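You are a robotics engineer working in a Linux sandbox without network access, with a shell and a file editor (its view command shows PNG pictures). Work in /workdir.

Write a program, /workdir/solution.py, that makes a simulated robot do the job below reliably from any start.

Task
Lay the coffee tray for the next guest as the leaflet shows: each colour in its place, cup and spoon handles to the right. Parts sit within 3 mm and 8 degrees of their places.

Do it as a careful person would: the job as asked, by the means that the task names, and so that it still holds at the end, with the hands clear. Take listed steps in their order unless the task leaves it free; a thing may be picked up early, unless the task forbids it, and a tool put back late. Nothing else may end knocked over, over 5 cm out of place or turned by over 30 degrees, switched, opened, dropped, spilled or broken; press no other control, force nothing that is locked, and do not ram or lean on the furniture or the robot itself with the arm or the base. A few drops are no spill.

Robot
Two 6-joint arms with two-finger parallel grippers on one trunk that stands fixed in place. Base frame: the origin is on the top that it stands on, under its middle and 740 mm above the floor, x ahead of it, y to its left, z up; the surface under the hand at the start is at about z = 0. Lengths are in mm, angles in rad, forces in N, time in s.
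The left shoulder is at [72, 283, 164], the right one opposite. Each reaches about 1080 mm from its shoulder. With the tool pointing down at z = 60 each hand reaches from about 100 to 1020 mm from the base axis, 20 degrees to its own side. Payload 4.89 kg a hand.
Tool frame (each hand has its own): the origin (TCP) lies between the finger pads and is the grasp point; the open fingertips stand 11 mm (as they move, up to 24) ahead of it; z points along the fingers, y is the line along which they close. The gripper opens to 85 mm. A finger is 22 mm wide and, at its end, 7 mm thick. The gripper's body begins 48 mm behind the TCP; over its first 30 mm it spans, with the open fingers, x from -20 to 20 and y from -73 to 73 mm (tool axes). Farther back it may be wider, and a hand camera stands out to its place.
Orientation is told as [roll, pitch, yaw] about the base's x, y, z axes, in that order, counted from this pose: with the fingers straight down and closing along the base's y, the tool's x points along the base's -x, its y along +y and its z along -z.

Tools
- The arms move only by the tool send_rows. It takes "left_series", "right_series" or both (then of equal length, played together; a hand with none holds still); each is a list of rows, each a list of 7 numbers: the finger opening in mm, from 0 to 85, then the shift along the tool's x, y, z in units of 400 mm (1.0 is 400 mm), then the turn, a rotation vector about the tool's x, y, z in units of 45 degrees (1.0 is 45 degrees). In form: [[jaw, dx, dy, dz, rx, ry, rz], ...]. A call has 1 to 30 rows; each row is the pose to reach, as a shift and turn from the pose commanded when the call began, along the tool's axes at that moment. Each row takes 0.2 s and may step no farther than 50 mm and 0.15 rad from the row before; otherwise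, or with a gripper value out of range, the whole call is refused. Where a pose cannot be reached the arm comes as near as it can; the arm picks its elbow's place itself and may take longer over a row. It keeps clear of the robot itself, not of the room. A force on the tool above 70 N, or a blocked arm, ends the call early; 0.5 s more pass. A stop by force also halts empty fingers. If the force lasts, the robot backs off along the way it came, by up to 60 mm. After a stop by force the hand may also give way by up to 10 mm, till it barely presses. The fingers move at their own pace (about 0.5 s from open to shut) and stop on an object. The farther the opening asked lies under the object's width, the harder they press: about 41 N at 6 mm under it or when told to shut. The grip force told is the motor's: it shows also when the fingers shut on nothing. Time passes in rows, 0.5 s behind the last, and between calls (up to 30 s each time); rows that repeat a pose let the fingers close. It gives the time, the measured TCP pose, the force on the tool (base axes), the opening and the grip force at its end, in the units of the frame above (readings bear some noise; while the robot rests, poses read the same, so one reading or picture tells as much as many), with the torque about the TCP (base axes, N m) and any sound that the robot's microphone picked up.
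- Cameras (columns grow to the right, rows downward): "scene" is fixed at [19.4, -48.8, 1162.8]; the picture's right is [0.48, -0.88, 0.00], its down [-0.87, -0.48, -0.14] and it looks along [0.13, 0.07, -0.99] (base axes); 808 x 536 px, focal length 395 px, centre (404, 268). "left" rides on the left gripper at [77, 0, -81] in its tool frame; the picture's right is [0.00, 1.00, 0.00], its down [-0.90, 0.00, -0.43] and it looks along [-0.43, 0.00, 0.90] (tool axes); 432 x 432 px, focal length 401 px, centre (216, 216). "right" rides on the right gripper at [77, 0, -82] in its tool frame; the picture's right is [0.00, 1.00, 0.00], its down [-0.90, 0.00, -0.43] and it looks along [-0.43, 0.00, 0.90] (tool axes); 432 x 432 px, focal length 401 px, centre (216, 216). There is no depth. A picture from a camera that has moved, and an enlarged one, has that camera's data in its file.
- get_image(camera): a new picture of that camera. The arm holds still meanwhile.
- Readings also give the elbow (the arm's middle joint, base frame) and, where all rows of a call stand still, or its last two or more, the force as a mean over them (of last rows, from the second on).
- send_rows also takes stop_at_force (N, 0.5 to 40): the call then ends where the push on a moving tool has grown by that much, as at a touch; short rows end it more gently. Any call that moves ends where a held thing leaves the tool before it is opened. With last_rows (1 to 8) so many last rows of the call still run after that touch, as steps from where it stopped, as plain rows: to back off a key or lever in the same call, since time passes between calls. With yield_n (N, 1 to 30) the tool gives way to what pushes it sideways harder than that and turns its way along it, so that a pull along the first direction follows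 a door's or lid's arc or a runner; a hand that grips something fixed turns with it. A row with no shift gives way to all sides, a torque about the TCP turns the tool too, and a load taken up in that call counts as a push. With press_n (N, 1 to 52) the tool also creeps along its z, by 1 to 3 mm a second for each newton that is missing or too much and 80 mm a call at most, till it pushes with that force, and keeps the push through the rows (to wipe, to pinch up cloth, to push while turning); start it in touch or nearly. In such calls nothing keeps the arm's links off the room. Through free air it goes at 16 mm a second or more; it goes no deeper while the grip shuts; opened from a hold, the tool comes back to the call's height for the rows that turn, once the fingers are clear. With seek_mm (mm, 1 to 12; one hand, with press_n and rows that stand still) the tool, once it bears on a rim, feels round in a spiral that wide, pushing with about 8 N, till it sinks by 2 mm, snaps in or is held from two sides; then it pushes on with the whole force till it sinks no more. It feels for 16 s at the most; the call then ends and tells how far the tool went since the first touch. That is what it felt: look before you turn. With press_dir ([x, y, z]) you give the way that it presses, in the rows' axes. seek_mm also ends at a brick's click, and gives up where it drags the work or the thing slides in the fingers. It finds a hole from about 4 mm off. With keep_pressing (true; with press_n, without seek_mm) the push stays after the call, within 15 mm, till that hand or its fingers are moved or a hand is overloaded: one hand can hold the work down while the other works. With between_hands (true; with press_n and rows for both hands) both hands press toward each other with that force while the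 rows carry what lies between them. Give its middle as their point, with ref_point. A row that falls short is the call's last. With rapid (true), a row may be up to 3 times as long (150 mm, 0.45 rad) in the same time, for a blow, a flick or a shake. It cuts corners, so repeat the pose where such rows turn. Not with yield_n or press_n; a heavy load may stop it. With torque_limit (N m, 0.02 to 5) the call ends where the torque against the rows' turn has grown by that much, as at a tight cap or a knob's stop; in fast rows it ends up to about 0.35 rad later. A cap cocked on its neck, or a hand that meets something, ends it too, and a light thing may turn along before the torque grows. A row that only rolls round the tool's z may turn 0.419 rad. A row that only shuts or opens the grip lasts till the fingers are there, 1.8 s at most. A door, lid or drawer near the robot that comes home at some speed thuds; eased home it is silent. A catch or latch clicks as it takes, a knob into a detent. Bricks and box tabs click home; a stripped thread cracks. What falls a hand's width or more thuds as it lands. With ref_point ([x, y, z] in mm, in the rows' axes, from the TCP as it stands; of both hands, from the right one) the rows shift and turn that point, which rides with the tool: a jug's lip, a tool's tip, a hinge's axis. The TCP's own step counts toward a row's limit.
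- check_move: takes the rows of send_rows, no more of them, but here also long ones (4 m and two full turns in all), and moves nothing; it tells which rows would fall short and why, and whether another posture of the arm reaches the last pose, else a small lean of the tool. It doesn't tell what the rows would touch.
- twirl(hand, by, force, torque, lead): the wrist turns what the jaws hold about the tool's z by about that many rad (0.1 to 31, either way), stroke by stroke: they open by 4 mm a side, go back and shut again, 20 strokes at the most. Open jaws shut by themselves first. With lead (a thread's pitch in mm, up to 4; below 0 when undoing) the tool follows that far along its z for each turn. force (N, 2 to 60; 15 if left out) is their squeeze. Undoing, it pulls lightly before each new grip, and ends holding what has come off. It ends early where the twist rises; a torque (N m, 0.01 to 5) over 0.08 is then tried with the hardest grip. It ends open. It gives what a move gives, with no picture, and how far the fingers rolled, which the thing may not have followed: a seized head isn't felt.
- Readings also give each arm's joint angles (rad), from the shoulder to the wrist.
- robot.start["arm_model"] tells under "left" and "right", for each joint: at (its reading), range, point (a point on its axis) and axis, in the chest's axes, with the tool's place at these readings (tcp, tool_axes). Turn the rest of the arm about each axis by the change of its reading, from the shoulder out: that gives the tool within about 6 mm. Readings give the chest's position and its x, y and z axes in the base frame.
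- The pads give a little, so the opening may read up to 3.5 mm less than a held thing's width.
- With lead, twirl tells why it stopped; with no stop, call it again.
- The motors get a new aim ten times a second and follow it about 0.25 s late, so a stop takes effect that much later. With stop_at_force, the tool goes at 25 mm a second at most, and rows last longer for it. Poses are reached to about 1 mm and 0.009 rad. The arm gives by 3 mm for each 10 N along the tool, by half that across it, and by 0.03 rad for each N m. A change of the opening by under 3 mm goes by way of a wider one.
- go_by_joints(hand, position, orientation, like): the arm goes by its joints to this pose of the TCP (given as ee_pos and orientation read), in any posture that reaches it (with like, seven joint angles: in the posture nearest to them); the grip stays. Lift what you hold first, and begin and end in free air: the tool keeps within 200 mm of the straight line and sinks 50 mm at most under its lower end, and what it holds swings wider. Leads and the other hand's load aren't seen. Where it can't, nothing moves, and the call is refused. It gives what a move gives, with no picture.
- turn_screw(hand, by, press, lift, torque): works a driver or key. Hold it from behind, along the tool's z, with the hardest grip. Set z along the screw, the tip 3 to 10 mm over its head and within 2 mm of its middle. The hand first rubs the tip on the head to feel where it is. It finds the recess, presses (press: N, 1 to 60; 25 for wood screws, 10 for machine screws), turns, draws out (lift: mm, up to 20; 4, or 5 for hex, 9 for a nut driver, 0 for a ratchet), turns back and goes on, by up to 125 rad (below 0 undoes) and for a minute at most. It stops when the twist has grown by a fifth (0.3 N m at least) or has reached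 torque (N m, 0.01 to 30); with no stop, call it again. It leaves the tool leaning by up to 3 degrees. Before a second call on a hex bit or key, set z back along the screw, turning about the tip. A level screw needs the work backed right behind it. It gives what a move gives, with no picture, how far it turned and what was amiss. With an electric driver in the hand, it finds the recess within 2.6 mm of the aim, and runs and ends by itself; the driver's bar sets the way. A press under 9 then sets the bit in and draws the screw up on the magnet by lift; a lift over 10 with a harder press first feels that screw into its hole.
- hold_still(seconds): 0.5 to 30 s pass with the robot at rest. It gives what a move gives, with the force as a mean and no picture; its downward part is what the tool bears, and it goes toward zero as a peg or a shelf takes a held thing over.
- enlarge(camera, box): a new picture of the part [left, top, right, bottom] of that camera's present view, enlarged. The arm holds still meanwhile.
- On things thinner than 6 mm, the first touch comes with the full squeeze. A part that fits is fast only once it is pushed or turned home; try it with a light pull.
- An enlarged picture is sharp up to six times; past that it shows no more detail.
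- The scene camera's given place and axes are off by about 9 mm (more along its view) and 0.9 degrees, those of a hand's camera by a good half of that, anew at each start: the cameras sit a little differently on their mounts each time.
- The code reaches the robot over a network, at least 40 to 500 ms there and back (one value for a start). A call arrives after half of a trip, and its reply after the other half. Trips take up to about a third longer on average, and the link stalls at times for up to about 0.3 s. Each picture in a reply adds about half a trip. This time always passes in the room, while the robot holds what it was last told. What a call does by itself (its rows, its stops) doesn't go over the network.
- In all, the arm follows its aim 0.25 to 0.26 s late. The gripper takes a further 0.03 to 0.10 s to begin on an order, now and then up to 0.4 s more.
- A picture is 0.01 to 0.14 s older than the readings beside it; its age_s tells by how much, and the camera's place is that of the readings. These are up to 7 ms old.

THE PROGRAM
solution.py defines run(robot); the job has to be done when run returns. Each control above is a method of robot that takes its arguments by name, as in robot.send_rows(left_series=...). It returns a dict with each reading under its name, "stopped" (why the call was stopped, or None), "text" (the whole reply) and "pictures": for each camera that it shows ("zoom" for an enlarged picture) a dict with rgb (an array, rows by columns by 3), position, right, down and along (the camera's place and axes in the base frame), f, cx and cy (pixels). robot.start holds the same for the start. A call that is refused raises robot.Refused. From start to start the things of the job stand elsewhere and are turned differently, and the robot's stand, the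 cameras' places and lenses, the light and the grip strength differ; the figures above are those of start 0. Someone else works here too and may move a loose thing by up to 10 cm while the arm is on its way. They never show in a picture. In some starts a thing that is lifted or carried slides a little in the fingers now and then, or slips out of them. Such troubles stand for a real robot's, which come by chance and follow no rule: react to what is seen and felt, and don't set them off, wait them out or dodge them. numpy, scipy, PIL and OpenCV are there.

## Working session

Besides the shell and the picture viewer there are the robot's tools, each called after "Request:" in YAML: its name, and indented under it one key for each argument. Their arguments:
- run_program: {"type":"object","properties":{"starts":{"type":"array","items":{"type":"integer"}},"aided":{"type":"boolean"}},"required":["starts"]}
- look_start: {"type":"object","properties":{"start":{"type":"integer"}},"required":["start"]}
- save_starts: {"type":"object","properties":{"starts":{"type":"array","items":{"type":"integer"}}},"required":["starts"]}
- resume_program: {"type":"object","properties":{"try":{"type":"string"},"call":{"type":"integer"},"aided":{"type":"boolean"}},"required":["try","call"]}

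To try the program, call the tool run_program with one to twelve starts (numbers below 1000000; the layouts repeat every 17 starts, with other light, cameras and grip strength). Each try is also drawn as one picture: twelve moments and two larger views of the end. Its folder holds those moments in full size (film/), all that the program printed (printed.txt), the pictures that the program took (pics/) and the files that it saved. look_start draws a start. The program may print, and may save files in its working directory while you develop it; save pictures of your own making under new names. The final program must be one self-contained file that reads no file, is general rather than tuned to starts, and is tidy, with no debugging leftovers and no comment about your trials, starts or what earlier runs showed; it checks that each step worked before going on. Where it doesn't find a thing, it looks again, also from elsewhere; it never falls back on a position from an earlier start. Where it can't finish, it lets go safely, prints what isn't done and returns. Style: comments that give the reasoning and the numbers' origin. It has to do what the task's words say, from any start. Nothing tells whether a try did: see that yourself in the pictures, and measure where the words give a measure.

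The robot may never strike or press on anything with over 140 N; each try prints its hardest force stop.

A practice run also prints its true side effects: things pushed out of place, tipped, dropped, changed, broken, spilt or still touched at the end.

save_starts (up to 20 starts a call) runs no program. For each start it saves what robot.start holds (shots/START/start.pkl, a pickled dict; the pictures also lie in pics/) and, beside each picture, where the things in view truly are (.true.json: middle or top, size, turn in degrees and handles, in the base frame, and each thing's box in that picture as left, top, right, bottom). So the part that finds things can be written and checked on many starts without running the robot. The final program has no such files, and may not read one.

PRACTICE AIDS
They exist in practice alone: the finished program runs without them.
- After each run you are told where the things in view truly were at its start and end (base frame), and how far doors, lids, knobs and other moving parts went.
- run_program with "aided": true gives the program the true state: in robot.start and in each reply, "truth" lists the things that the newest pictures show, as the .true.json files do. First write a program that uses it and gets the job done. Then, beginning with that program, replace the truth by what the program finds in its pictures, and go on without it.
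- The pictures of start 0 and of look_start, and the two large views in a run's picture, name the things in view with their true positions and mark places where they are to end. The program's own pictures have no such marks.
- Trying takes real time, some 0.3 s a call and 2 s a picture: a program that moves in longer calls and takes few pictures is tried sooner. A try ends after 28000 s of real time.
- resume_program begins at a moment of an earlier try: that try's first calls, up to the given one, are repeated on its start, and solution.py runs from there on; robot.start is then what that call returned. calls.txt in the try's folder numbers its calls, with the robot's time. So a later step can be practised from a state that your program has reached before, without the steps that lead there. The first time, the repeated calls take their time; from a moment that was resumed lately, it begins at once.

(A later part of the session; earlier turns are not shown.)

```bash
cd /workdir && cat src/a_head.py src/b_things.py
```

```text
"""Lay the coffee tray as its leaflet shows.

The hand cameras do all the measuring. The program
  1. finds the tray and, on its pattern of seats, calibrates each hand camera's mount,
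  2. reads from the leaflet's "FROM ABOVE" panel which colour goes where,
  3. surveys the table for the parts,
  4. lays them in the leaflet's order: a close look, the grip, a look at how the part sits in
     the fingers, a guarded descent, and a look at the result,
  5. checks the whole tray once more and moves the hands clear.

Lengths are in mm, angles in rad, and poses are 4 x 4 matrices in the base frame.
"""
import itertools
from dataclasses import dataclass, field

import cv2
import numpy as np
from scipy import ndimage
from scipy.optimize import linear_sum_assignment
from scipy.spatial.transform import Rotation

inv = np.linalg.inv
norm = np.linalg.norm


class Mishap(Exception):
    """A step did not go as planned; the caller may look again and retry."""


# ---------------------------------------------------------------------------------- geometry

def frame(position=(0, 0, 0), yaw=0.0, pitch=0.0, roll=0.0):
    (cr, cp, cy), (sr, sp, sy) = np.cos([roll, pitch, yaw]), np.sin([roll, pitch, yaw])
    return np.array([[cy * cp, cy * sp * sr - sy * cr, cy * sp * cr + sy * sr, position[0]],
                     [sy * cp, sy * sp * sr + cy * cr, sy * sp * cr - cy * sr, position[1]],
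                     [-sp, cp * sr, cp * cr, position[2]],
                     [0, 0, 0, 1]])


# The tool's axes when its orientation reads [0, 0, 0].
FINGERS_DOWN = np.diag([-1.0, 1.0, -1.0, 1.0])


def tool_frame(position, yaw=0.0, pitch=0.0, roll=0.0):
    return frame(position, yaw, pitch, roll) @ FINGERS_DOWN


def angles(pose):
    """Yaw, pitch and roll, as frame() takes them."""
    return np.array([np.arctan2(pose[1, 0], pose[0, 0]), np.arcsin(np.clip(-pose[2, 0], -1, 1)),
                     np.arctan2(pose[2, 1], pose[2, 2])])


def rotvec(pose):
    return Rotation.from_matrix(pose[:3, :3]).as_rotvec()


def apply(pose, points):
    return np.asarray(points, float) @ pose[:3, :3].T + pose[:3, 3]


def shifted(pose, shift):
    return frame(shift) @ pose


def above(pose, height):
    return shifted(pose, (0, 0, height))


def between(start, end, share):
    pose = shifted(start, share * (end[:3, 3] - start[:3, 3]))
    pose[:3, :3] = start[:3, :3] @ Rotation.from_rotvec(share * rotvec(inv(start) @ end)).as_matrix()
    return pose


def distance(first, second):
    """How far two poses differ; a turn counts as it moves a point 100 mm out."""
    return np.hypot(norm(first[:3, 3] - second[:3, 3]), 100 * norm(rotvec(inv(first) @ second)))


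def tilt_of(pose):
    return np.arccos(np.clip(pose[2, 2], -1, 1))


def wrap(angle):
    return (angle + np.pi) % (2 * np.pi) - np.pi


def unit(vectors):
    return vectors / np.maximum(norm(vectors, axis=-1, keepdims=True), 1e-9)


def ring(radius, z, centre=(0, 0), count=48):
    turn = np.arange(count) * 2 * np.pi / count
    return np.c_[centre[0] + radius * np.cos(turn), centre[1] + radius * np.sin(turn),
                 np.full(count, float(z))]


def lathe(*profile):
    return np.vstack([ring(radius, z) for radius, z in profile])


def oblong(half_x, half_y, z, centre=(0, 0)):
    return np.array([[centre[0] + sx * half_x, centre[1] + sy * half_y, z]
                     for sx, sy in ((1, 1), (-1, 1), (-1, -1), (1, -1))], float)


def block(half_x, half_y, bottom, top, centre=(0, 0)):
    return np.vstack([oblong(half_x, half_y, z, centre) for z in (bottom, top)])


def grid(xs, ys, z=0.0):
    return np.array([[x, y, z] for x in xs for y in ys], float)


# ------------------------------------------------------------------- the things and their sizes
# Sizes were triangulated from calibrated close-ups of the things themselves.

@dataclass(eq=False)
class Shape:
    """What a camera sees of a thing, in its own frame (origin under its middle, z up)."""
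    hulls: list                                 # convex pieces; their union gives the silhouette
    faces: list = field(default_factory=list)   # outlines on its upper side
    holes: list = field(default_factory=list)   # the same, with the thing outside them
    pale: bool = False      # it shows by its lit faces alone, which are paler than all around


# The tray's frame: origin on the table under its middle, x away from the guest, y to the left.
TRAY_HALF = (115.0, 185.0)
TRAY_TOP, SEAT_FLOOR, TRAY_RIM, HOLDER_TOP, RAIL_TOP, PEG_TOP = 18.0, 9.5, 25.0, 36.5, 26.0, 32.0
SLOTS = [(82.0, y) for y in (127.0, 55.0, -17.0)]
SLOT_HALF, HOLDER_HALF = (5.3, 29.2), (13.0, 111.0)
CAPSULE_SEATS = [(12.0, y) for y in (139.0, 87.0, 35.0, -17.0)]
MILK_SEATS = [(-3.0, -86.0), (-3.0, -141.0)]
POT_SEAT = (66.0, -126.0)
CUP_SEATS = [(-62.0, 129.0), (-62.0, 34.0)]
SPOON_LANES = [(-52.0, -108.4), (-85.0, -108.4)]
RAILS, RAIL_HALF = [(-68.5, -90.0), (-68.5, -147.0)], (30.5, 2.5)
RECESSES = ([(seat, 19.1) for seat in CAPSULE_SEATS] + [(seat, 15.3) for seat in MILK_SEATS]
            + [(seat, 24.8) for seat in CUP_SEATS] + [(POT_SEAT, 25.7)])
TRAY = Shape([], [ring(radius, (TRAY_TOP + SEAT_FLOOR) / 2, seat) for seat, radius in RECESSES]
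             + [oblong(*SLOT_HALF, HOLDER_TOP, slot) for slot in SLOTS]
             + [oblong(*RAIL_HALF, RAIL_TOP, rail) for rail in RAILS]
             + [oblong(*HOLDER_HALF, HOLDER_TOP, SLOTS[1]), oblong(*TRAY_HALF, TRAY_RIM)])
TRAY_BLOCKS = ([block(*TRAY_HALF, 0, TRAY_TOP), block(*HOLDER_HALF, 0, HOLDER_TOP, SLOTS[1])]
               + [block(*RAIL_HALF, 0, PEG_TOP, rail) for rail in RAILS]
               + [block(2, TRAY_HALF[1], 0, TRAY_RIM, (s * (TRAY_HALF[0] - 2), 0)) for s in (-1, 1)]
               + [block(TRAY_HALF[0], 2, 0, TRAY_RIM, (0, s * (TRAY_HALF[1] - 2))) for s in (-1, 1)])

# The leaflet's frame: origin under the middle of its lower edge, axes as the tray's. It is an A3
# sheet that leans back on a stand, and its panel shows the tray at a scale of 0.3.
SHEET_HALF, SHEET_TOP, SHEET_LEAN, STAND_DEPTH = 210.0, 265.0, np.radians(60), 193.0
PANEL = frame(pitch=-SHEET_LEAN) @ frame((49.0, -100.5, 0)) @ np.diag([0.3, 0.3, 0.3, 1])
LEAFLET = Shape([], [apply(PANEL, outline) for outline in
                     [oblong(*TRAY_HALF, 0), oblong(*HOLDER_HALF, 0, SLOTS[1]),
                      ring(25.5, 0, POT_SEAT)] + [ring(18.5, 0, seat) for seat in MILK_SEATS]
                     + [ring(23.5, 0, seat) for seat in CUP_SEATS]])

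# The job's stretch of table in the tray's frame. The wall is at its back, and other people's
# things stand beyond its ends.
AREA_X, AREA_Y = (-340.0, 385.0), (-540.0, 500.0)


def tip_lead(opening):
    """How far the fingertips stand ahead of the TCP: 10.7 mm open, 24.6 mm shut, on a 57 mm link."""
    return 10.7 + 0.985 * (np.sqrt(57.15 ** 2 - (opening / 2 - 4.9) ** 2) - 43.04)


@dataclass(eq=False)
class Grip:
    pose: np.ndarray    # of the tool, in the part's frame
    width: float
    cost: float


def grips(width, lowest, depth, yaws=(0,), x=0.0, cost=0.0):
    """Grips with the tool upright, or leaning about the line along which it closes.

    The lower corner of the 22 mm wide fingertips stays at the height `lowest`, and the part's
    axis crosses the pads `depth` behind their tips.
    """
    found = []
    for yaw, lean, side in itertools.product(yaws, np.radians([0, 15, 30, 45, 60, 70]), (1, -1)):
        if lean or side > 0:
            height = lowest + depth * np.cos(lean) + 11 * np.sin(lean)
            crossing = tool_frame((x, 0, height), yaw, side * lean)
            found.append(Grip(crossing @ frame((0, 0, depth - tip_lead(width))), width,
                              cost + 12 * lean))
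    return found


@dataclass(eq=False)
class Kind:
    """One kind of part. A handle, or a packet's width, lies along its x axis."""
    name: str
    shape: Shape
    patch: np.ndarray       # points that show its colour from above
    tint: tuple             # that colour, see tint(); None where the leaflet has to tell
    grips: list             # all keep the fingertips 2.5 mm or more over the tray
    floor: float            # height of its underside when laid
    brim: float             # height of the edge that it passes on its way in
    round: bool = True
    stand: list = field(default_factory=list)   # blocks of the stand on which it waits

    def __post_init__(self):
        self.points = np.vstack([hull[::max(1, len(hull) // 16)] for hull in self.shape.hulls])
        self.middle = (self.points.min(0) + self.points.max(0)) / 2


BOTH_WAYS = np.array([0, np.pi])
TEAL = (-0.75, -0.1, -0.45)
SPOON_BOWL = ring(1, 0) * (14.0, 9.6, 0) + (-38.8, 0, 5.0)

PACKET = Kind("tea packet", Shape([block(28, 4.5, 0, 65.7)], [oblong(28, 4.5, 65.7)]),
              grid(np.arange(-24, 25, 4), (-2, 0, 2), 64), None, grips(9, 42, 14, BOTH_WAYS),
              SEAT_FLOOR, HOLDER_TOP, round=False, stand=[block(38, 24, -5, 14)])
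CAPSULE = Kind("capsule", Shape([lathe((18.5, 0), (18.5, 1.2)),
                                 lathe((15.3, 1.2), (12.3, 25), (10.2, 28.6))]),
               lathe((11, 8), (10, 18), (6, 27)), None, grips(28, 11, 8), SEAT_FLOOR, TRAY_TOP)
MILK = Kind("milk pot", Shape([lathe((13, 0), (15.8, 27.3)), lathe((18.8, 27.3), (18.8, 28.6))],
                              [ring(18.8, 28.6)]),
            lathe((11, 28.6), (15, 28.6)), (-0.24, 0.35, 0.3), grips(37.6, 14, 14),
            SEAT_FLOOR, TRAY_TOP)
POT = Kind("sugar pot", Shape([lathe((25, 0), (25, 43.6))], [ring(25, 43.6)], [ring(22.2, 43.6)]),
           ring(23.6, 43.6), TEAL, grips(50, 16, 14), SEAT_FLOOR, TRAY_TOP)
LID = Kind("lid", Shape([lathe((21, 0), (21, 6)), lathe((25.4, 6), (25.4, 8.8)),
                         lathe((7, 8.8), (8.5, 24), (5.8, 26.7))]),
           lathe((11, 8.8), (16, 8.8), (21, 8.8)), TEAL, grips(17, 11.5, 11),
           SEAT_FLOOR + 43.6 - 6, SEAT_FLOOR + 43.6)
CUP = Kind("cup", Shape([lathe((23.5, 0), (27.4, 13), (27.4, 55.7)),
                         block(11.2, 3.2, 19.3, 50.7, (38.2, 0))],
                        [ring(27.4, 55.7), oblong(9.5, 3.1, 47.5, (37.5, 0))], [ring(24.2, 55.7)],
                        pale=True),
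           ring(25.8, 55.7), (0.06, 0.02, 0.3),
           [grip for askew in (0, 0.35, -0.35, 0.7, -0.7)
            for grip in grips(54.8, 28, 13, BOTH_WAYS + askew, cost=8 * abs(askew))],
           SEAT_FLOOR, TRAY_TOP, round=False)
CUP_RIM = Shape(CUP.shape.hulls[:1], CUP.shape.faces[:1], CUP.shape.holes, pale=True)
SPOON = Kind("spoon", Shape([block(38.8, 3.4, 0, 4.0, (13.7, 0)), SPOON_BOWL],
                            [oblong(38.8, 3.3, 4.0, (13.7, 0)), SPOON_BOWL], pale=True),
             grid(np.arange(-20, 50, 2), (0,), 4), (0.02, 0.07, 0.2),
             grips(7, -3.5, 5, BOTH_WAYS, x=8), RAIL_TOP, PEG_TOP, round=False,
             stand=[block(45, 18, -13, -8, (10, 0))]
             + [block(3, 18, -13, 6, (x, 0)) for x in (-18, 39)])

# The leaflet's steps in their order.
STEPS = [(PACKET, SLOTS), (CAPSULE, CAPSULE_SEATS), (MILK, MILK_SEATS), (POT, [POT_SEAT]),
         (LID, [POT_SEAT]), (CUP, CUP_SEATS), (SPOON, SPOON_LANES)]
HANDLE_RIGHT = -np.pi / 2
```

```bash
cd /workdir && cat src/c_vision.py
```

```text
# ------------------------------------------------------------------------------------- vision

# China and steel stand out from wood most in blue.
PALENESS = unit(np.array([0.1, 0.6, 1.0]))


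def camera_frame(picture):
    pose = frame(picture["position"])
    left, _, right = np.linalg.svd(np.c_[picture["right"], picture["down"], picture["along"]])
    pose[:3, :3] = left @ right
    return pose


class View:
    """A picture from a hand camera, whose given pose is corrected by the arm's calibration."""

    def __init__(self, picture, arm):
        self.arm, self.tool = arm, arm.pose
        self.rgb = picture["rgb"].astype(np.float32)
        self.given = camera_frame(picture)
        self.f = picture["f"]
        self.centre = np.array([picture["cx"], picture["cy"]]) - 0.5
        self.size = np.array(self.rgb.shape[1::-1])
        # The square root evens out the contrast of edges in light and dark places.
        self.tones = 16 * np.sqrt(self.rgb + 4)
        self._measure_edges()
        self.open = self._open_pixels(arm.width)
        self.level = -np.inf    # silhouettes below this height are sunk in a seat

    @property
    def pose(self):
        return self.given @ self.arm.mount

    def project(self, points, pose=None):
        local = apply(inv(self.pose if pose is None else pose), points)
        return local[..., :2] / np.maximum(local[..., 2:], 1) * self.f + self.centre

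    def pixel_size(self, point):
        return norm(point - self.pose[:3, 3]) / self.f

    def _measure_edges(self):
        """Per pixel, as complex numbers of length 0 to 1: the way in which it gets darker, and,
        with the angle doubled, the way in which any colour changes."""
        dx = ndimage.gaussian_filter(self.tones, (1, 1, 0), order=(0, 1, 0))
        dy = ndimage.gaussian_filter(self.tones, (1, 1, 0), order=(1, 0, 0))
        gradient = dx + 1j * dy
        power = (abs(gradient) ** 2).sum(-1)
        # Most of any picture is plain, so the median tells the grain.
        self.grain = np.sqrt(np.median(power))
        power += (2 + 2 * self.grain) ** 2
        self.darkening = (-gradient @ PALENESS / np.sqrt(power)).astype(np.complex64)
        self.flow = ((gradient ** 2).sum(-1) / power).astype(np.complex64)

    def _open_pixels(self, width):
        """The pixels that the hand's own fingers leave free."""
        free = np.ones(self.rgb.shape[:2], np.uint8)
        lead = tip_lead(width)
        for side in (-1, 1):
            finger = np.vstack([oblong(12, 4.7, lead + 1, (0, side * (width / 2 + 3.5))),
                                oblong(14, 14, -30, (0, side * (width / 2 + 13)))])
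            corners = self.project(apply(self.tool, finger)).round().astype(np.int32)
            cv2.fillConvexPoly(free, cv2.convexHull(corners), 0)
        return cv2.erode(free, np.ones((5, 5), np.uint8), borderValue=0) > 0

    def hide(self, shape, pose, margin):
        """Leave the pixels of a thing, and so many mm round it, out of what is measured next."""
        covered = np.zeros(self.open.shape, np.uint8)
        for hull in shape.hulls:
            if (apply(inv(self.pose) @ pose, hull)[:, 2] > 30).all():
                corners = self.project(apply(pose, hull)).round().astype(np.int32)
                cv2.fillConvexPoly(covered, cv2.convexHull(corners), 1)
        size = 2 * int(margin / self.pixel_size(pose[:3, 3])) + 1
        self.open = self.open & (cv2.dilate(covered, np.ones((size, size), np.uint8)) == 0)

    def at(self, image, pixels):
        index = np.clip(np.rint(pixels).astype(int), 0, self.size - 1)
        return image[index[..., 1], index[..., 0]]

    def shows(self, points):
        return self.at(self.open, self.project(points))

    def colour(self, points):
        """Median colour at those of the points that are in the picture."""
        points = points[self.shows(points)]
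        if not len(points):
            return np.full(3, np.nan)
        return np.median(self.at(self.rgb, self.project(points)), axis=0)

    def find_edges(self, pixels, normals, reach, darkening=False):
        """Distance along each normal to the strongest edge within reach, and its strength."""
        steps = np.arange(-reach - 2, reach + 2.25, 0.5)
        line = (pixels[:, None] + normals[:, None] * steps[:, None]).astype(np.float32)
        tones = cv2.remap(self.tones, line[..., 0], line[..., 1], cv2.INTER_LINEAR,
                          borderMode=cv2.BORDER_REPLICATE)
        slope = 2 * ndimage.gaussian_filter1d(tones, 1.5, axis=1, order=1)
        strength = -slope @ PALENESS if darkening else norm(slope, axis=-1)
        peaks = np.zeros_like(strength)
        peaks[:, 1:-1] = strength[:, 1:-1] * ((strength[:, 1:-1] >= strength[:, :-2])
                                              & (strength[:, 1:-1] > strength[:, 2:]))
        best = (peaks * np.exp(-(steps / reach) ** 2 / 2))[:, 3:-3].argmax(1) + 3
        rows = np.arange(len(best))
        before, peak, after = (strength[rows, best + k] for k in (-1, 0, 1))
        between = np.clip((before - after) / np.minimum(before - 2 * peak + after, -1e-6), -1, 1)
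        return steps[best] + between / 4, peaks[rows, best]


def along_polygon(corners, pixels, spacing):
    """Evenly spaced points of a closed polygon, with the outward normals of its picture."""
    sides = np.roll(pixels, -1, 0) - pixels
    lengths = norm(sides, axis=1)
    ends = np.cumsum(lengths)
    run = np.arange(min(spacing, ends[-1]) / 2, ends[-1], spacing)
    side = np.searchsorted(ends, run)
    share = 1 - (ends[side] - run) / lengths[side]
    points = corners[side] + share[:, None] * (np.roll(corners, -1, 0) - corners)[side]
    turning = np.sign((pixels[:, 0] * sides[:, 1] - pixels[:, 1] * sides[:, 0]).sum())
    return points, turning * unit(sides[side, ::-1] * (1, -1))


def outline(shape, pose, view, spacing=4.0):
    """Points (in the thing's frame) on the edges that the view should show, and their normals."""
    camera = inv(pose) @ view.pose
    hulls = []
    for piece in () if shape.pale else shape.hulls:
        pixels = view.project(piece, camera)
        corners = cv2.convexHull(pixels.astype(np.float32), returnPoints=False)[:, 0]
        hulls.append((piece[corners], pixels[corners]))
    found = []
    for index, (corners, pixels) in enumerate(hulls):
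        points, normals = along_polygon(corners, pixels, spacing)
        outside = view.project(points, camera) + 0.5 * normals
        bare = apply(pose, points)[:, 2] > view.level
        for _, other in hulls[:index] + hulls[index + 1:]:
            sides, rays = np.roll(other, -1, 0) - other, outside[:, None] - other
            bare &= (sides[:, 0] * rays[..., 1] - sides[:, 1] * rays[..., 0] < 0).any(1)
        found.append((points[bare], normals[bare]))
    for faces, outward in ((shape.faces, 1), (shape.holes, -1)):
        for face in faces:
            if shape.pale or camera[2, 3] > face[0, 2]:
                points, normals = along_polygon(face, view.project(face, camera), spacing)
                found.append((points, outward * normals))
    return np.vstack([f[0] for f in found]), np.vstack([f[1] for f in found])


def scores_of(view, shape, pose, shifts, spacing=4.0, share=0.7):
    """How well the picture's edges follow the outline at each shift: near 1 on it, 0 off it.

    An outline of which less than `share` is in sight must not score fully on its few points.
    """
    points, normals = outline(shape, pose, view, spacing)
    pixels = view.project(apply(pose, points) + shifts[:, None])
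    ways = normals[:, 0] - 1j * normals[:, 1]
    if shape.pale:
        match = (view.at(view.darkening, pixels) * ways).real
        match *= abs(match)
    else:
        match = (view.at(view.flow, pixels) * ways ** 2).real
    # Points of a rare direction weigh more, or any straight edge would pass for a long thing.
    weights = ((normals @ normals.T) ** 16).sum(1) ** -0.5
    seen = view.at(view.open, pixels) * weights
    return (match * seen).sum(-1) / np.maximum(seen.sum(-1), share * weights.sum())


def score_of(view, shape, pose, share=0.7):
    return float(scores_of(view, shape, pose, np.zeros((1, 3)), share=share)[0])


def search(view, shape, poses, middle, half, least):
    """Slide the poses over the table within `half` of `middle`; good fits as (score, pose).

    An outline changes with the line of sight, so it is drawn anew for each tile.
    """
    reach = np.vstack(shape.hulls + shape.faces)
    spacing = max(4.0, np.ptp(reach, axis=0).max() / view.pixel_size(middle) / 12)
    step = 1.5 * view.pixel_size(middle)
    tiles = np.ceil(np.array(half) / (40 * step)).astype(int)
    tile = np.array(half) / tiles
    shifts = grid(*(np.arange(-h, h, step) for h in tile))
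    hits = []
    for centre in middle + grid(*(h * (2 * np.arange(n) + 1 - n) for h, n in zip(tile, tiles))):
        centre[2] = 0
        inside = shifts[view.shows(centre + shifts + apply(poses[0], reach.mean(0)) * (0, 0, 1))]
        for pose in poses if len(inside) else ():
            pose = shifted(pose, centre)
            # A sparse outline weeds out most places before the whole one is tried.
            rough = scores_of(view, shape, pose, inside, 3 * spacing)
            likely = inside[np.argsort(-rough)[:min(150, (rough > 0.6 * least).sum())]]
            hits += [(score, shifted(pose, shift)) for score, shift
                     in zip(scores_of(view, shape, pose, likely, spacing), likely) if score > least]
    best = []
    for score, pose in sorted(hits, key=lambda hit: -hit[0]):
        if all(norm(pose[:2, 3] - other[:2, 3]) > 12 for _, other in best):
            best.append((score, pose))
    return best


def fit_edges(model, spread, reaches):
    """Parameters (starting from 0) that draw a model onto the edges of pictures.

    model(parameters) gives per picture (view, place, normals, darkening), where place(parameters)
    are the pixels of its outline points. spread is how far each parameter is expected to be off.
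    """
    spread = np.asarray(spread, float)
    values = np.zeros(len(spread))
    for reach in reaches:
        slopes, misses = [], []
        for view, place, normals, darkening in model(values):
            pixels = place(values)
            offset, strength = view.find_edges(pixels, normals, reach, darkening)
            good = view.at(view.open, pixels) & (strength > 2 + 2 * view.grain)
            slopes.append(np.stack([((place(values + 1e-3 * change) - pixels) * normals).sum(1)
                                    for change in np.diag(spread)], 1)[good] / 1e-3)
            misses.append(offset[good])
        slopes, misses = np.vstack(slopes), np.concatenate(misses)
        # Reweighted least squares: edges that belong to something else lose their say.
        change = np.zeros(len(spread))
        for scale in np.geomspace(reach, max(reach / 5, 0.5), 6):
            weights = 1 / (1 + ((misses - slopes @ change) / scale) ** 2) ** 2
            change = np.linalg.solve(slopes.T @ (slopes * weights[:, None]) + np.eye(len(spread)),
                                     slopes.T @ (weights * misses) - values / spread)
        values = values + change * spread
    return values


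def refine(view, shape, pose, moves, reaches=(5, 3, 2), share=0.7):
    """The pose, corrected by the given moves, that fits the view's edges; and its score.

    moves is (axes, spread): a frame, and the expected error of a shift along and a turn about its
    x, y and z axes, 0 for what cannot change.
    """
    axes, spread = moves[0], np.array(moves[1], float)
    free, back = spread > 0, inv(axes) @ pose

    def posed(values):
        change = np.zeros(6)
        change[free] = values
        return axes @ frame(change[:3], *change[:2:-1]) @ back

    def model(values):
        points, normals = outline(shape, posed(values), view)
        return [(view, lambda v: view.project(apply(posed(v), points)), normals, shape.pale)]

    pose = posed(fit_edges(model, spread[free], reaches))
    return score_of(view, shape, pose, share), pose


def on_table(pose, turning=True):
    """The moves of a thing that rests on a level surface."""
    return frame(pose[:3, 3]), (5, 5, 0, 0, 0, 0.1 if turning else 0)


def tint(colour, white):
    """A colour against the grey table's, as logarithms: red to green, blue to green, brightness."""
    logs = np.log(np.maximum(colour / white, 0.02))
    return np.array([logs[0] - logs[1], logs[2] - logs[1], logs.mean()])


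def likeness(seen, wanted):
    """From 0 to 1. Shade and gloss change a tint's strength and brightness more than its hue."""
    chroma = complex(*wanted[:2])
    miss = (seen[..., 0] + 1j * seen[..., 1] - chroma) * np.exp(-1j * np.angle(chroma))
    return np.exp(-((miss.real / (0.15 + 0.25 * abs(chroma))) ** 2
                    + (miss.imag / (0.15 + 0.08 * abs(chroma))) ** 2
                    + ((seen[..., 2] - wanted[2]) / 0.5) ** 2) / 2)


def turn_handle(view, pose):
    """The cup's pose with the handle where the view shows it, and how clearly it does."""
    poses = [pose @ frame(yaw=yaw) for yaw in np.radians(np.arange(0, 360, 3))]
    handle = Shape([], CUP.shape.faces[1:], pale=True)
    scores = [score_of(view, handle, pose) for pose in poses]
    return poses[np.argmax(scores)], max(scores)


def locate(view, kind, pose, within):
    """(score, pose) of a resting part that is expected within so many mm of a pose."""
    start = shifted(pose, -pose[:3, 3] * (1, 1, 0))
    turns = (0,) if kind.round else (0, -0.04, 0.04, -0.08, 0.08)
    hits = search(view, kind.shape, [frame(yaw=turn) @ start for turn in turns], pose[:3, 3],
                  (within, within), 0.25)
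    if not hits:
        return 0.0, pose
    return refine(view, kind.shape, hits[0][1], on_table(hits[0][1], not kind.round), (3, 2))


def locate_in_hand(view, kind, held):
    """(score, pose in the tool's frame) of a gripped part.

    Between flat pads it can slide along the tool's x and z and turn about its y, nothing else.
    """
    slides = np.array([(x, 0, z) for x in np.arange(-10, 10.1, 1.0) for z in np.arange(-6, 16.1, 1.0)])
    pads = frame((0, 0, tip_lead(view.arm.width) - 10))
    options = []
    for turn in np.radians(np.arange(-28, 29, 4)):
        pose = view.tool @ pads @ frame(pitch=turn) @ inv(pads) @ held
        shifts = slides @ view.tool[:3, :3].T
        # Of fits that are about as good, the one with the least slip is the likeliest.
        scores = (scores_of(view, kind.shape, pose, shifts, 6.0, 0.4)
                  - 0.006 * norm(slides, axis=1) - 0.2 * abs(turn))
        options.append((scores.max(), shifted(pose, shifts[scores.argmax()])))
    pose = max(options, key=lambda option: option[0])[1]
    moves = view.tool @ pads, (1.5, 0.3, 1.0, 0, 0.04, 0)
    score, pose = refine(view, kind.shape, pose, moves, (4, 3, 2), 0.4)
    return score, inv(view.tool) @ pose


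def tray_edges(tray, view):
    """The tray's sharpest edges, with normals that point from light to dark.

    A recess shows its pale floor: bounded by the rim on the camera's side, and by the foot of the
    wall on the far side.
    """
    camera = inv(tray) @ view.pose
    found = []
    for seat, radius in RECESSES:
        rim = ring(radius, TRAY_TOP, seat)
        near = (rim[:, :2] - seat) @ unit(camera[:2, 3] - seat) / radius
        rim[near < 0, 2] = SEAT_FLOOR
        flat = view.project(ring(radius, TRAY_TOP, seat), camera)
        sides = np.roll(flat, -1, 0) - np.roll(flat, 1, 0)
        normals = unit(sides[:, ::-1] * (1, -1))
        normals *= np.sign((normals * (flat - flat.mean(0))).sum(1, keepdims=True))
        found.append((rim[abs(near) > 0.3], normals[abs(near) > 0.3]))
    for slot in SLOTS:
        corners = oblong(*SLOT_HALF, HOLDER_TOP, slot)
        points, normals = along_polygon(corners, view.project(corners, camera), 6.0)
        found.append((points, -normals))
    return np.vstack([f[0] for f in found]), np.vstack([f[1] for f in found])


def calibrate(views, tray):
    """Solve for the camera's mount and the tray's pose together, from views at several turns."""
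    arm = views[0].arm
    first_mount = arm.mount

    def unpack(values):
        return (first_mount @ frame(values[:3], *values[3:6]),
                tray @ frame(values[6:9], values[9]))

    def model(values):
        arm.mount, pose = unpack(values)
        for view in views:
            points, normals = tray_edges(pose, view)

            def place(v, view=view, points=points):
                mount, pose = unpack(v)
                return view.project(apply(pose, points), view.given @ mount)
            yield view, place, normals, True

    # The mount is off by about 5 mm and half a degree; the table is at about z = 0.
    values = fit_edges(model, [6] * 3 + [0.01] * 3 + [8, 8, 2, 0.03], (14, 10, 6, 4, 3, 2))
    arm.mount, tray = unpack(values)
    return tray, min(tray_match(tray, view) for view in views)


def follow_tray(tray, view):
    """The tray's pose as this view shows it, so that the camera's last errors cancel out."""
    def posed(values):
        return tray @ frame((*values[:2], 0), values[2])

    def model(values):
        points, normals = tray_edges(posed(values), view)
        return [(view, lambda v: view.project(apply(posed(v), points)), normals, True)]

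    return posed(fit_edges(model, (0.5, 0.5, 0.001), (6, 3, 2)))


def tray_match(tray, view):
    """The share of the tray's visible edges that lie within a pixel of where they should."""
    points, normals = tray_edges(tray, view)
    pixels = view.project(apply(tray, points))
    offset, strength = view.find_edges(pixels, normals, 3, darkening=True)
    seen = view.at(view.open, pixels)
    return ((abs(offset) < 1) & (strength > 3) & seen).sum() / max(seen.sum(), 20)
```

```bash
cd /workdir && cat src/d_arm.py
```

```text
# ---------------------------------------------------------------------------------- obstacles

SIDES = ring(1, 0, count=12)


def prism(points, pose):
    """Half-spaces (normal, offset) of an upright twelve-sided prism round a thing's points."""
    points = apply(pose, points)
    normals = np.vstack([SIDES @ frame(yaw=angles(pose)[0])[:3, :3].T, [0, 0, 1]])
    return np.c_[normals, (points @ normals.T).max(0)]


def leaflet_solid(pose, spare=0.0):
    """The leaflet with its stand, as a prism whose front leans back."""
    half = SHEET_HALF + spare
    solid = prism(block(STAND_DEPTH / 2, half, 0, SHEET_TOP, (STAND_DEPTH / 2, 0)), pose)
    front = pose[:3, :3] @ (-np.sin(SHEET_LEAN), 0, np.cos(SHEET_LEAN))
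    solid[6] = *front, front @ pose[:3, 3] + 3
    return solid


# The camera mast between the arms, as rods (end, end, radius): foot, clamp plate and pole.
MAST = [((-25, 0, 0), (-25, 0, 60), 56), ((-120, 0, 100), (35, 0, 100), 32),
        ((-25, 0, 100), (-170, 0, 800), 24)]


def gaps(points, solids, rods):
    """Distance from each point to the nearest solid or rod."""
    nearest = np.full(points.shape[:-1], np.inf)
    for solid in solids:
        nearest = np.minimum(nearest, (points @ solid[:, :3].T - solid[:, 3]).max(-1))
    for start, end, radius in rods:
        line, rays = np.subtract(end, start), points - start
        share = np.clip(rays @ line / (line @ line), 0, 1)
        nearest = np.minimum(nearest, norm(rays - share[..., None] * line, axis=-1) - radius)
    return nearest


def hand_balls(opening):
    """The hand as balls (x, y, z, radius) in the tool's frame; the bulky ones include a margin."""
    half, lead = opening / 2, tip_lead(opening)
    balls = [(83, 0, -93, 30), (50, 0, -100, 20)]                   # camera and bracket
    balls += [(0, 0, z, 48) for z in (-100, -135, -170, -205)]      # gripper body and wrist
    for side in (-1, 1):
        for x in (-7.5, 0, 7.5):
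            balls += [(x, side * (half + r), lead - back, r)
                      for back, r in ((3.5, 3.5), (10, 4), (18, 4.5), (27, 5.5))]
        balls += [(x, side * (half + 12), lead - 41, 12) for x in (-5, 5)]
        balls += [(0, side * y, -62, 24) for y in (12, half + 10)]
    return np.array(balls, float)


# --------------------------------------------------------------------------------------- arms

class Arm:
    """One arm with its gripper and camera."""

    def __init__(self, robot, name):
        self.robot, self.name = robot, name
        self._read(robot.start)
        self.aim = self.pose            # the pose now commanded, as far as it is known
        self.doubt = 4.0                # the variance of that, in mm^2
        self.opening = 85.0             # as last asked for
        self.mount = np.eye(4)          # the camera's true pose in its given frame
        self.tray = None                # the tray's pose, once this arm is calibrated on it
        self.white = None               # the table's colour to this camera
        self.load = np.zeros((0, 4))    # balls round what the hand holds
        self.lens = inv(self.pose) @ camera_frame(robot.start["pictures"][name])

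        model = robot.start["arm_model"][name]
        joints = np.array(model["point"]) + robot.start["chest position"]
        across = np.array(model["axis"][1])
        self.base = joints[0]
        self.offsets = (joints - self.base) @ across        # of each joint from the arm's plane
        in_plane = joints - np.outer(self.offsets, across)
        self.upper, self.fore = norm(np.diff(in_plane[2:5], axis=0), axis=1)
        wrist_axis = np.array(model["axis"][5])
        self.wrist = abs((joints[6] - joints[5]) @ wrist_axis)
        tip = np.array(model["tcp"]) + robot.start["chest position"] - joints[5]
        self.hand = abs(tip @ self.pose[:3, 2])
        self.ranges = np.array(model["range"])
        self.outward = np.sign(self.base[1])

    def _read(self, reading):
        roll, pitch, yaw = reading[self.name + "_orientation"]
        self.pose = tool_frame(reading[self.name + "_ee_pos"], yaw, pitch, roll)
        self.width = reading[self.name + "_grip_width"]

    def posture(self, pose):
        """(joint places, heading of the hand) with the elbow up, or None if out of reach.

        The heading is the hand's yaw counted without wrapping, as the last joint has to turn.
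        """
        pointing = pose[:3, 2]
        wrist3 = pose[:3, 3] - self.hand * pointing
        out = wrist3 - self.base
        if np.hypot(*out[:2]) < abs(self.offsets[6]) + 25:
            return None
        azimuth = np.arctan2(out[1], out[0]) - np.arcsin(self.offsets[6] / np.hypot(*out[:2]))
        ahead = np.array([np.cos(azimuth), np.sin(azimuth), 0])
        across = np.array([-ahead[1], ahead[0], 0])
        link = unit(np.cross(pointing, across))
        wrist2 = wrist3 - self.wrist * link
        far, high = (wrist2 - self.base) @ ahead, wrist2[2] - self.base[2]
        bend = np.arccos(np.clip((far ** 2 + high ** 2 - self.upper ** 2 - self.fore ** 2)
                                 / (2 * self.upper * self.fore), -1, 1))
        lift = np.arctan2(far, high) - np.arctan2(self.fore * np.sin(bend),
                                                  self.upper + self.fore * np.cos(bend))
        twist = np.arctan2(pose[:3, 0] @ np.cross(pointing, link), -pose[:3, 0] @ link)
        # Keep off the joints' stops, the stretched elbow and the wrist's singular pose.
        if not (abs(azimuth) < self.ranges[0, 1] - 0.3 and abs(twist) < self.ranges[6, 1] - 0.1
                and self.ranges[1, 0] + 0.1 < lift < self.ranges[1, 1] - 0.1
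                and 0.3 < bend < self.ranges[3, 1] - 0.06 and abs(pointing @ across) < 0.92):
            return None
        rise = self.upper * (np.sin(lift) * ahead + (0, 0, np.cos(lift)))
        shoulder = self.base + self.offsets[1] * across
        wrist1 = wrist2 + (self.offsets[4] - self.offsets[5]) * across
        places = np.array([shoulder, shoulder + rise, self.base + self.offsets[3] * across + rise,
                           wrist1, wrist2, wrist3])
        yaw = angles(pose @ FINGERS_DOWN)[0]
        return places, yaw + 2 * np.pi * np.round((azimuth + twist - yaw) / (2 * np.pi))

    def rods(self, places, whole=False):
        """The base and upper arm as rods; with whole, the rest of the arm too."""
        shoulder, elbow, elbow_in, wrist1, wrist2, wrist3 = places
        rods = [(self.base * (1, 1, 0), self.base, 76), (self.base, shoulder, 68),
                (shoulder, elbow, 58)]
        if whole:
            rods += [(elbow, elbow_in, 68), (elbow_in, wrist1, 50), (wrist1, wrist2, 56),
                     (wrist2, wrist3, 56), (wrist3, self.pose[:3, 3], 105)]
        return rods

    def send(self, poses, **options):
        """Play poses as rows; returns why the call was stopped, or None."""
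        rows = [[self.opening, *(step[:3, 3] / 400), *(rotvec(step) / (np.pi / 4))]
                for step in (inv(self.aim) @ pose for pose in poses)]
        try:
            reading = self.robot.send_rows(**{self.name + "_series": rows}, **options)
        except self.robot.Refused as refusal:
            raise Mishap(refusal) from None
        self._read(reading)
        # Rows count from the commanded pose, which the arm meets only to a millimetre. Over short
        # moves it is averaged from the readings; after a long or broken-off one it starts anew.
        way = distance(self.aim, poses[-1])
        self.doubt += (0.015 * way) ** 2
        if reading["stopped"] or distance(self.pose, poses[-1]) > 3 or "press_n" in options:
            self.aim, self.doubt = self.pose, 0.1
        elif way > 0.3:
            share = self.doubt / (self.doubt + 0.1)
            self.aim, self.doubt = between(poses[-1], self.pose, share), (1 - share) * self.doubt
        else:
            self.aim = poses[-1]
        return reading["stopped"]

    def follow(self, poses):
        """Play a path of any length, and come to rest at its end."""
        poses = list(poses) + [poses[-1]]
        for part in (poses[first:first + 30] for first in range(0, len(poses), 30)):
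            stopped = self.send(part)
            if stopped:
                raise Mishap(stopped)
            if distance(self.pose, part[-1]) > 9.5:
                raise Mishap("the %s hand fell short of its goal" % self.name)

    def line(self, goal, stride, turn=0.1):
        """Rows on the straight way to a nearby pose."""
        count = int(max(norm(goal[:3, 3] - self.aim[:3, 3]) / stride,
                        norm(rotvec(inv(self.aim) @ goal)) / turn)) + 1
        return [between(self.aim, goal, share) for share in np.arange(1, count + 1) / count]

    def glide(self, goal, stride=20.0):
        self.follow(self.line(goal, stride))

    def feel(self, goal, stride):
        """Move to goal, but stop at a touch of 3 N (five times the noise); True if it touched."""
        rows = self.line(goal, stride)
        for first in range(0, len(rows), 30):
            if self.send(rows[first:first + 30], stop_at_force=3):
                return True
        return False

    def set_fingers(self, opening):
        self.opening = float(np.clip(opening, 0, 85))
        stopped = self.send([self.aim] * 2)
        if stopped:
            raise Mishap(stopped)

    def look(self, box=None):
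        if box is None:
            return View(self.robot.get_image(camera=self.name)["pictures"][self.name], self)
        return View(self.robot.enlarge(camera=self.name, box=box)["pictures"]["zoom"], self)

    def enlarge(self, view, point, half):
        """An enlarged picture of so many mm round a point that the present view shows."""
        half = int(np.clip(half / view.pixel_size(point), 36, 200))
        left, top = np.clip(view.project(point).astype(int) - half, 0, view.size - 2 * half).tolist()
        return self.look([left, top, left + 2 * half, top + 2 * half])

    def viewpoint(self, target, distance, yaw, lean):
        """The tool pose whose camera looks at target, leaning so far from straight down."""
        built_in = np.arctan2(-self.lens[0, 2], self.lens[2, 2])
        pose = tool_frame((0, 0, 0), yaw, built_in - lean)
        return shifted(pose, target - apply(pose @ self.lens, (0, 0, distance)))


class Room:
    """What the arms have to keep clear of, and ways round it."""

    def __init__(self, arms):
        self.arms = arms
        self.solids = {}    # by owner, lists of half-space sets

    def rods(self, arm, margin=0.0):
        """The mast and the other arm."""
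        rods = list(MAST)
        for other in self.arms:
            posture = other.posture(other.pose)
            if other is not arm and posture:
                rods += [(start, end, radius + margin * (index > 0)) for index, (start, end, radius)
                         in enumerate(other.rods(posture[0], whole=True))]
        return rods

    def clearance(self, arm, poses, opening, load=None, ignore=()):
        """The least gap at each pose; minus infinity where the arm cannot take it."""
        solids = [solid for owner, group in self.solids.items() if owner not in ignore
                  for solid in group]
        balls = np.vstack([hand_balls(opening), arm.load if load is None else load])
        result = np.full(len(poses), -np.inf)
        reached, bodies, own = [], [], []
        for index, pose in enumerate(poses):
            posture = arm.posture(pose)
            if posture:
                places = posture[0]
                hand = apply(pose, balls[:, :3])
                forearm = np.linspace(places[2], places[3], 6)
                reached.append(index)
                bodies.append(np.vstack([hand, places[4:], forearm]))
                own.append((gaps(hand, [], arm.rods(places)) - balls[:, 3]).min())
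        if reached:
            bodies, radii = np.array(bodies), np.r_[balls[:, 3], [58] * 8]
            # The robot keeps a wider berth of its own arms than their size calls for.
            free = np.minimum(gaps(bodies, solids, self.rods(arm, 30)), bodies[..., 2]) - radii
            result[reached] = np.minimum(free.min(1), own)
        return result

    def in_sight(self, arm, pose, points, edge=0.47):
        """Which points the camera would have in its picture, unhidden, with the tool at pose."""
        camera = pose @ arm.lens
        local = apply(inv(camera), points)
        x, y = (local[:, :2] / np.maximum(local[:, 2:], 1)).T
        # The picture spans 0.54 of the depth each way, and the fingers fill its lower corners.
        framed = (abs(x) < edge) & (abs(y) < edge) & ((abs(x) < edge - 0.2) | (y < edge - 0.39))
        posture = arm.posture(pose)
        rods = self.rods(arm) + (arm.rods(posture[0]) if posture else [])
        rays = np.linspace(points[framed], camera[:3, 3], 14)[:-1]
        framed[framed] = gaps(rays, self.solids.get("leaflet", []), rods).min(0) > 5
        return framed

    def route(self, arm, goal):
        """Rows to goal: up as far as need be, across (if need be by a detour), and down."""
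        ends = []
        for pose in (arm.aim, goal):
            posture = arm.posture(pose)
            yaw, pitch, roll = angles(pose @ FINGERS_DOWN)
            ends.append(np.r_[pose[:3, 3], posture[1] if posture else yaw, pitch, roll])
        start, end = ends
        middle = (start + end) / 2
        away = unit(middle[:2] - arm.base[:2])
        detours = [(0, 0), 80 * away, (-100, 0), 180 * away, (-200, 0), 300 * away,
                   (100, 0), (250, 0)]
        options = [np.array([start, end])]
        for more, detour, rise in itertools.product((0, 15, 30, 50, 80, 120, 170, 250, 330),
                                                    detours, (1000, 60)):
            keys = np.array([start, start, middle, end, end])
            keys[2, :3] = *(middle[:2] + detour), max(start[2], end[2]) + more
            keys[[1, 3], 2] = np.minimum(keys[2, 2], keys[[0, 4], 2] + rise)
            options.append(keys)
        # 15 mm allows for the corners that the lagging arm cuts, and for a load that slides.
        opening = max(arm.opening, arm.width)
        at_ends = self.clearance(arm, [arm.aim, goal], opening)
        options.sort(key=lambda keys: norm(np.diff(keys[:, :3], axis=0), axis=1).sum())
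        for needed, keys in itertools.product((15, 7), options):
            needed = min(needed, at_ends[np.isfinite(at_ends)].min(initial=np.inf) - 1)
            if all((self.clearance(arm, self.rows(keys, stride), opening) >= needed).all()
                   for stride in (60, 15)):
                return self.rows(keys, 25 if len(arm.load) else 40)
        return None

    @staticmethod
    def rows(keys, stride):
        poses = []
        for start, end in zip(keys, keys[1:]):
            count = int(np.ceil(max(norm((end - start)[:3]) / stride,
                                    abs((end - start)[3:]).sum() / 0.125) - 1e-6))
            poses += [tool_frame(key[:3], *key[3:]) for key in np.linspace(start, end, count + 1)[1:]]
        return poses or [tool_frame(keys[-1][:3], *keys[-1][3:])]

    def travel(self, arm, goal):
        rows = self.route(arm, goal)
        if rows is None:
            raise Mishap("there is no free way for the %s hand" % arm.name)
        arm.follow(rows)
```

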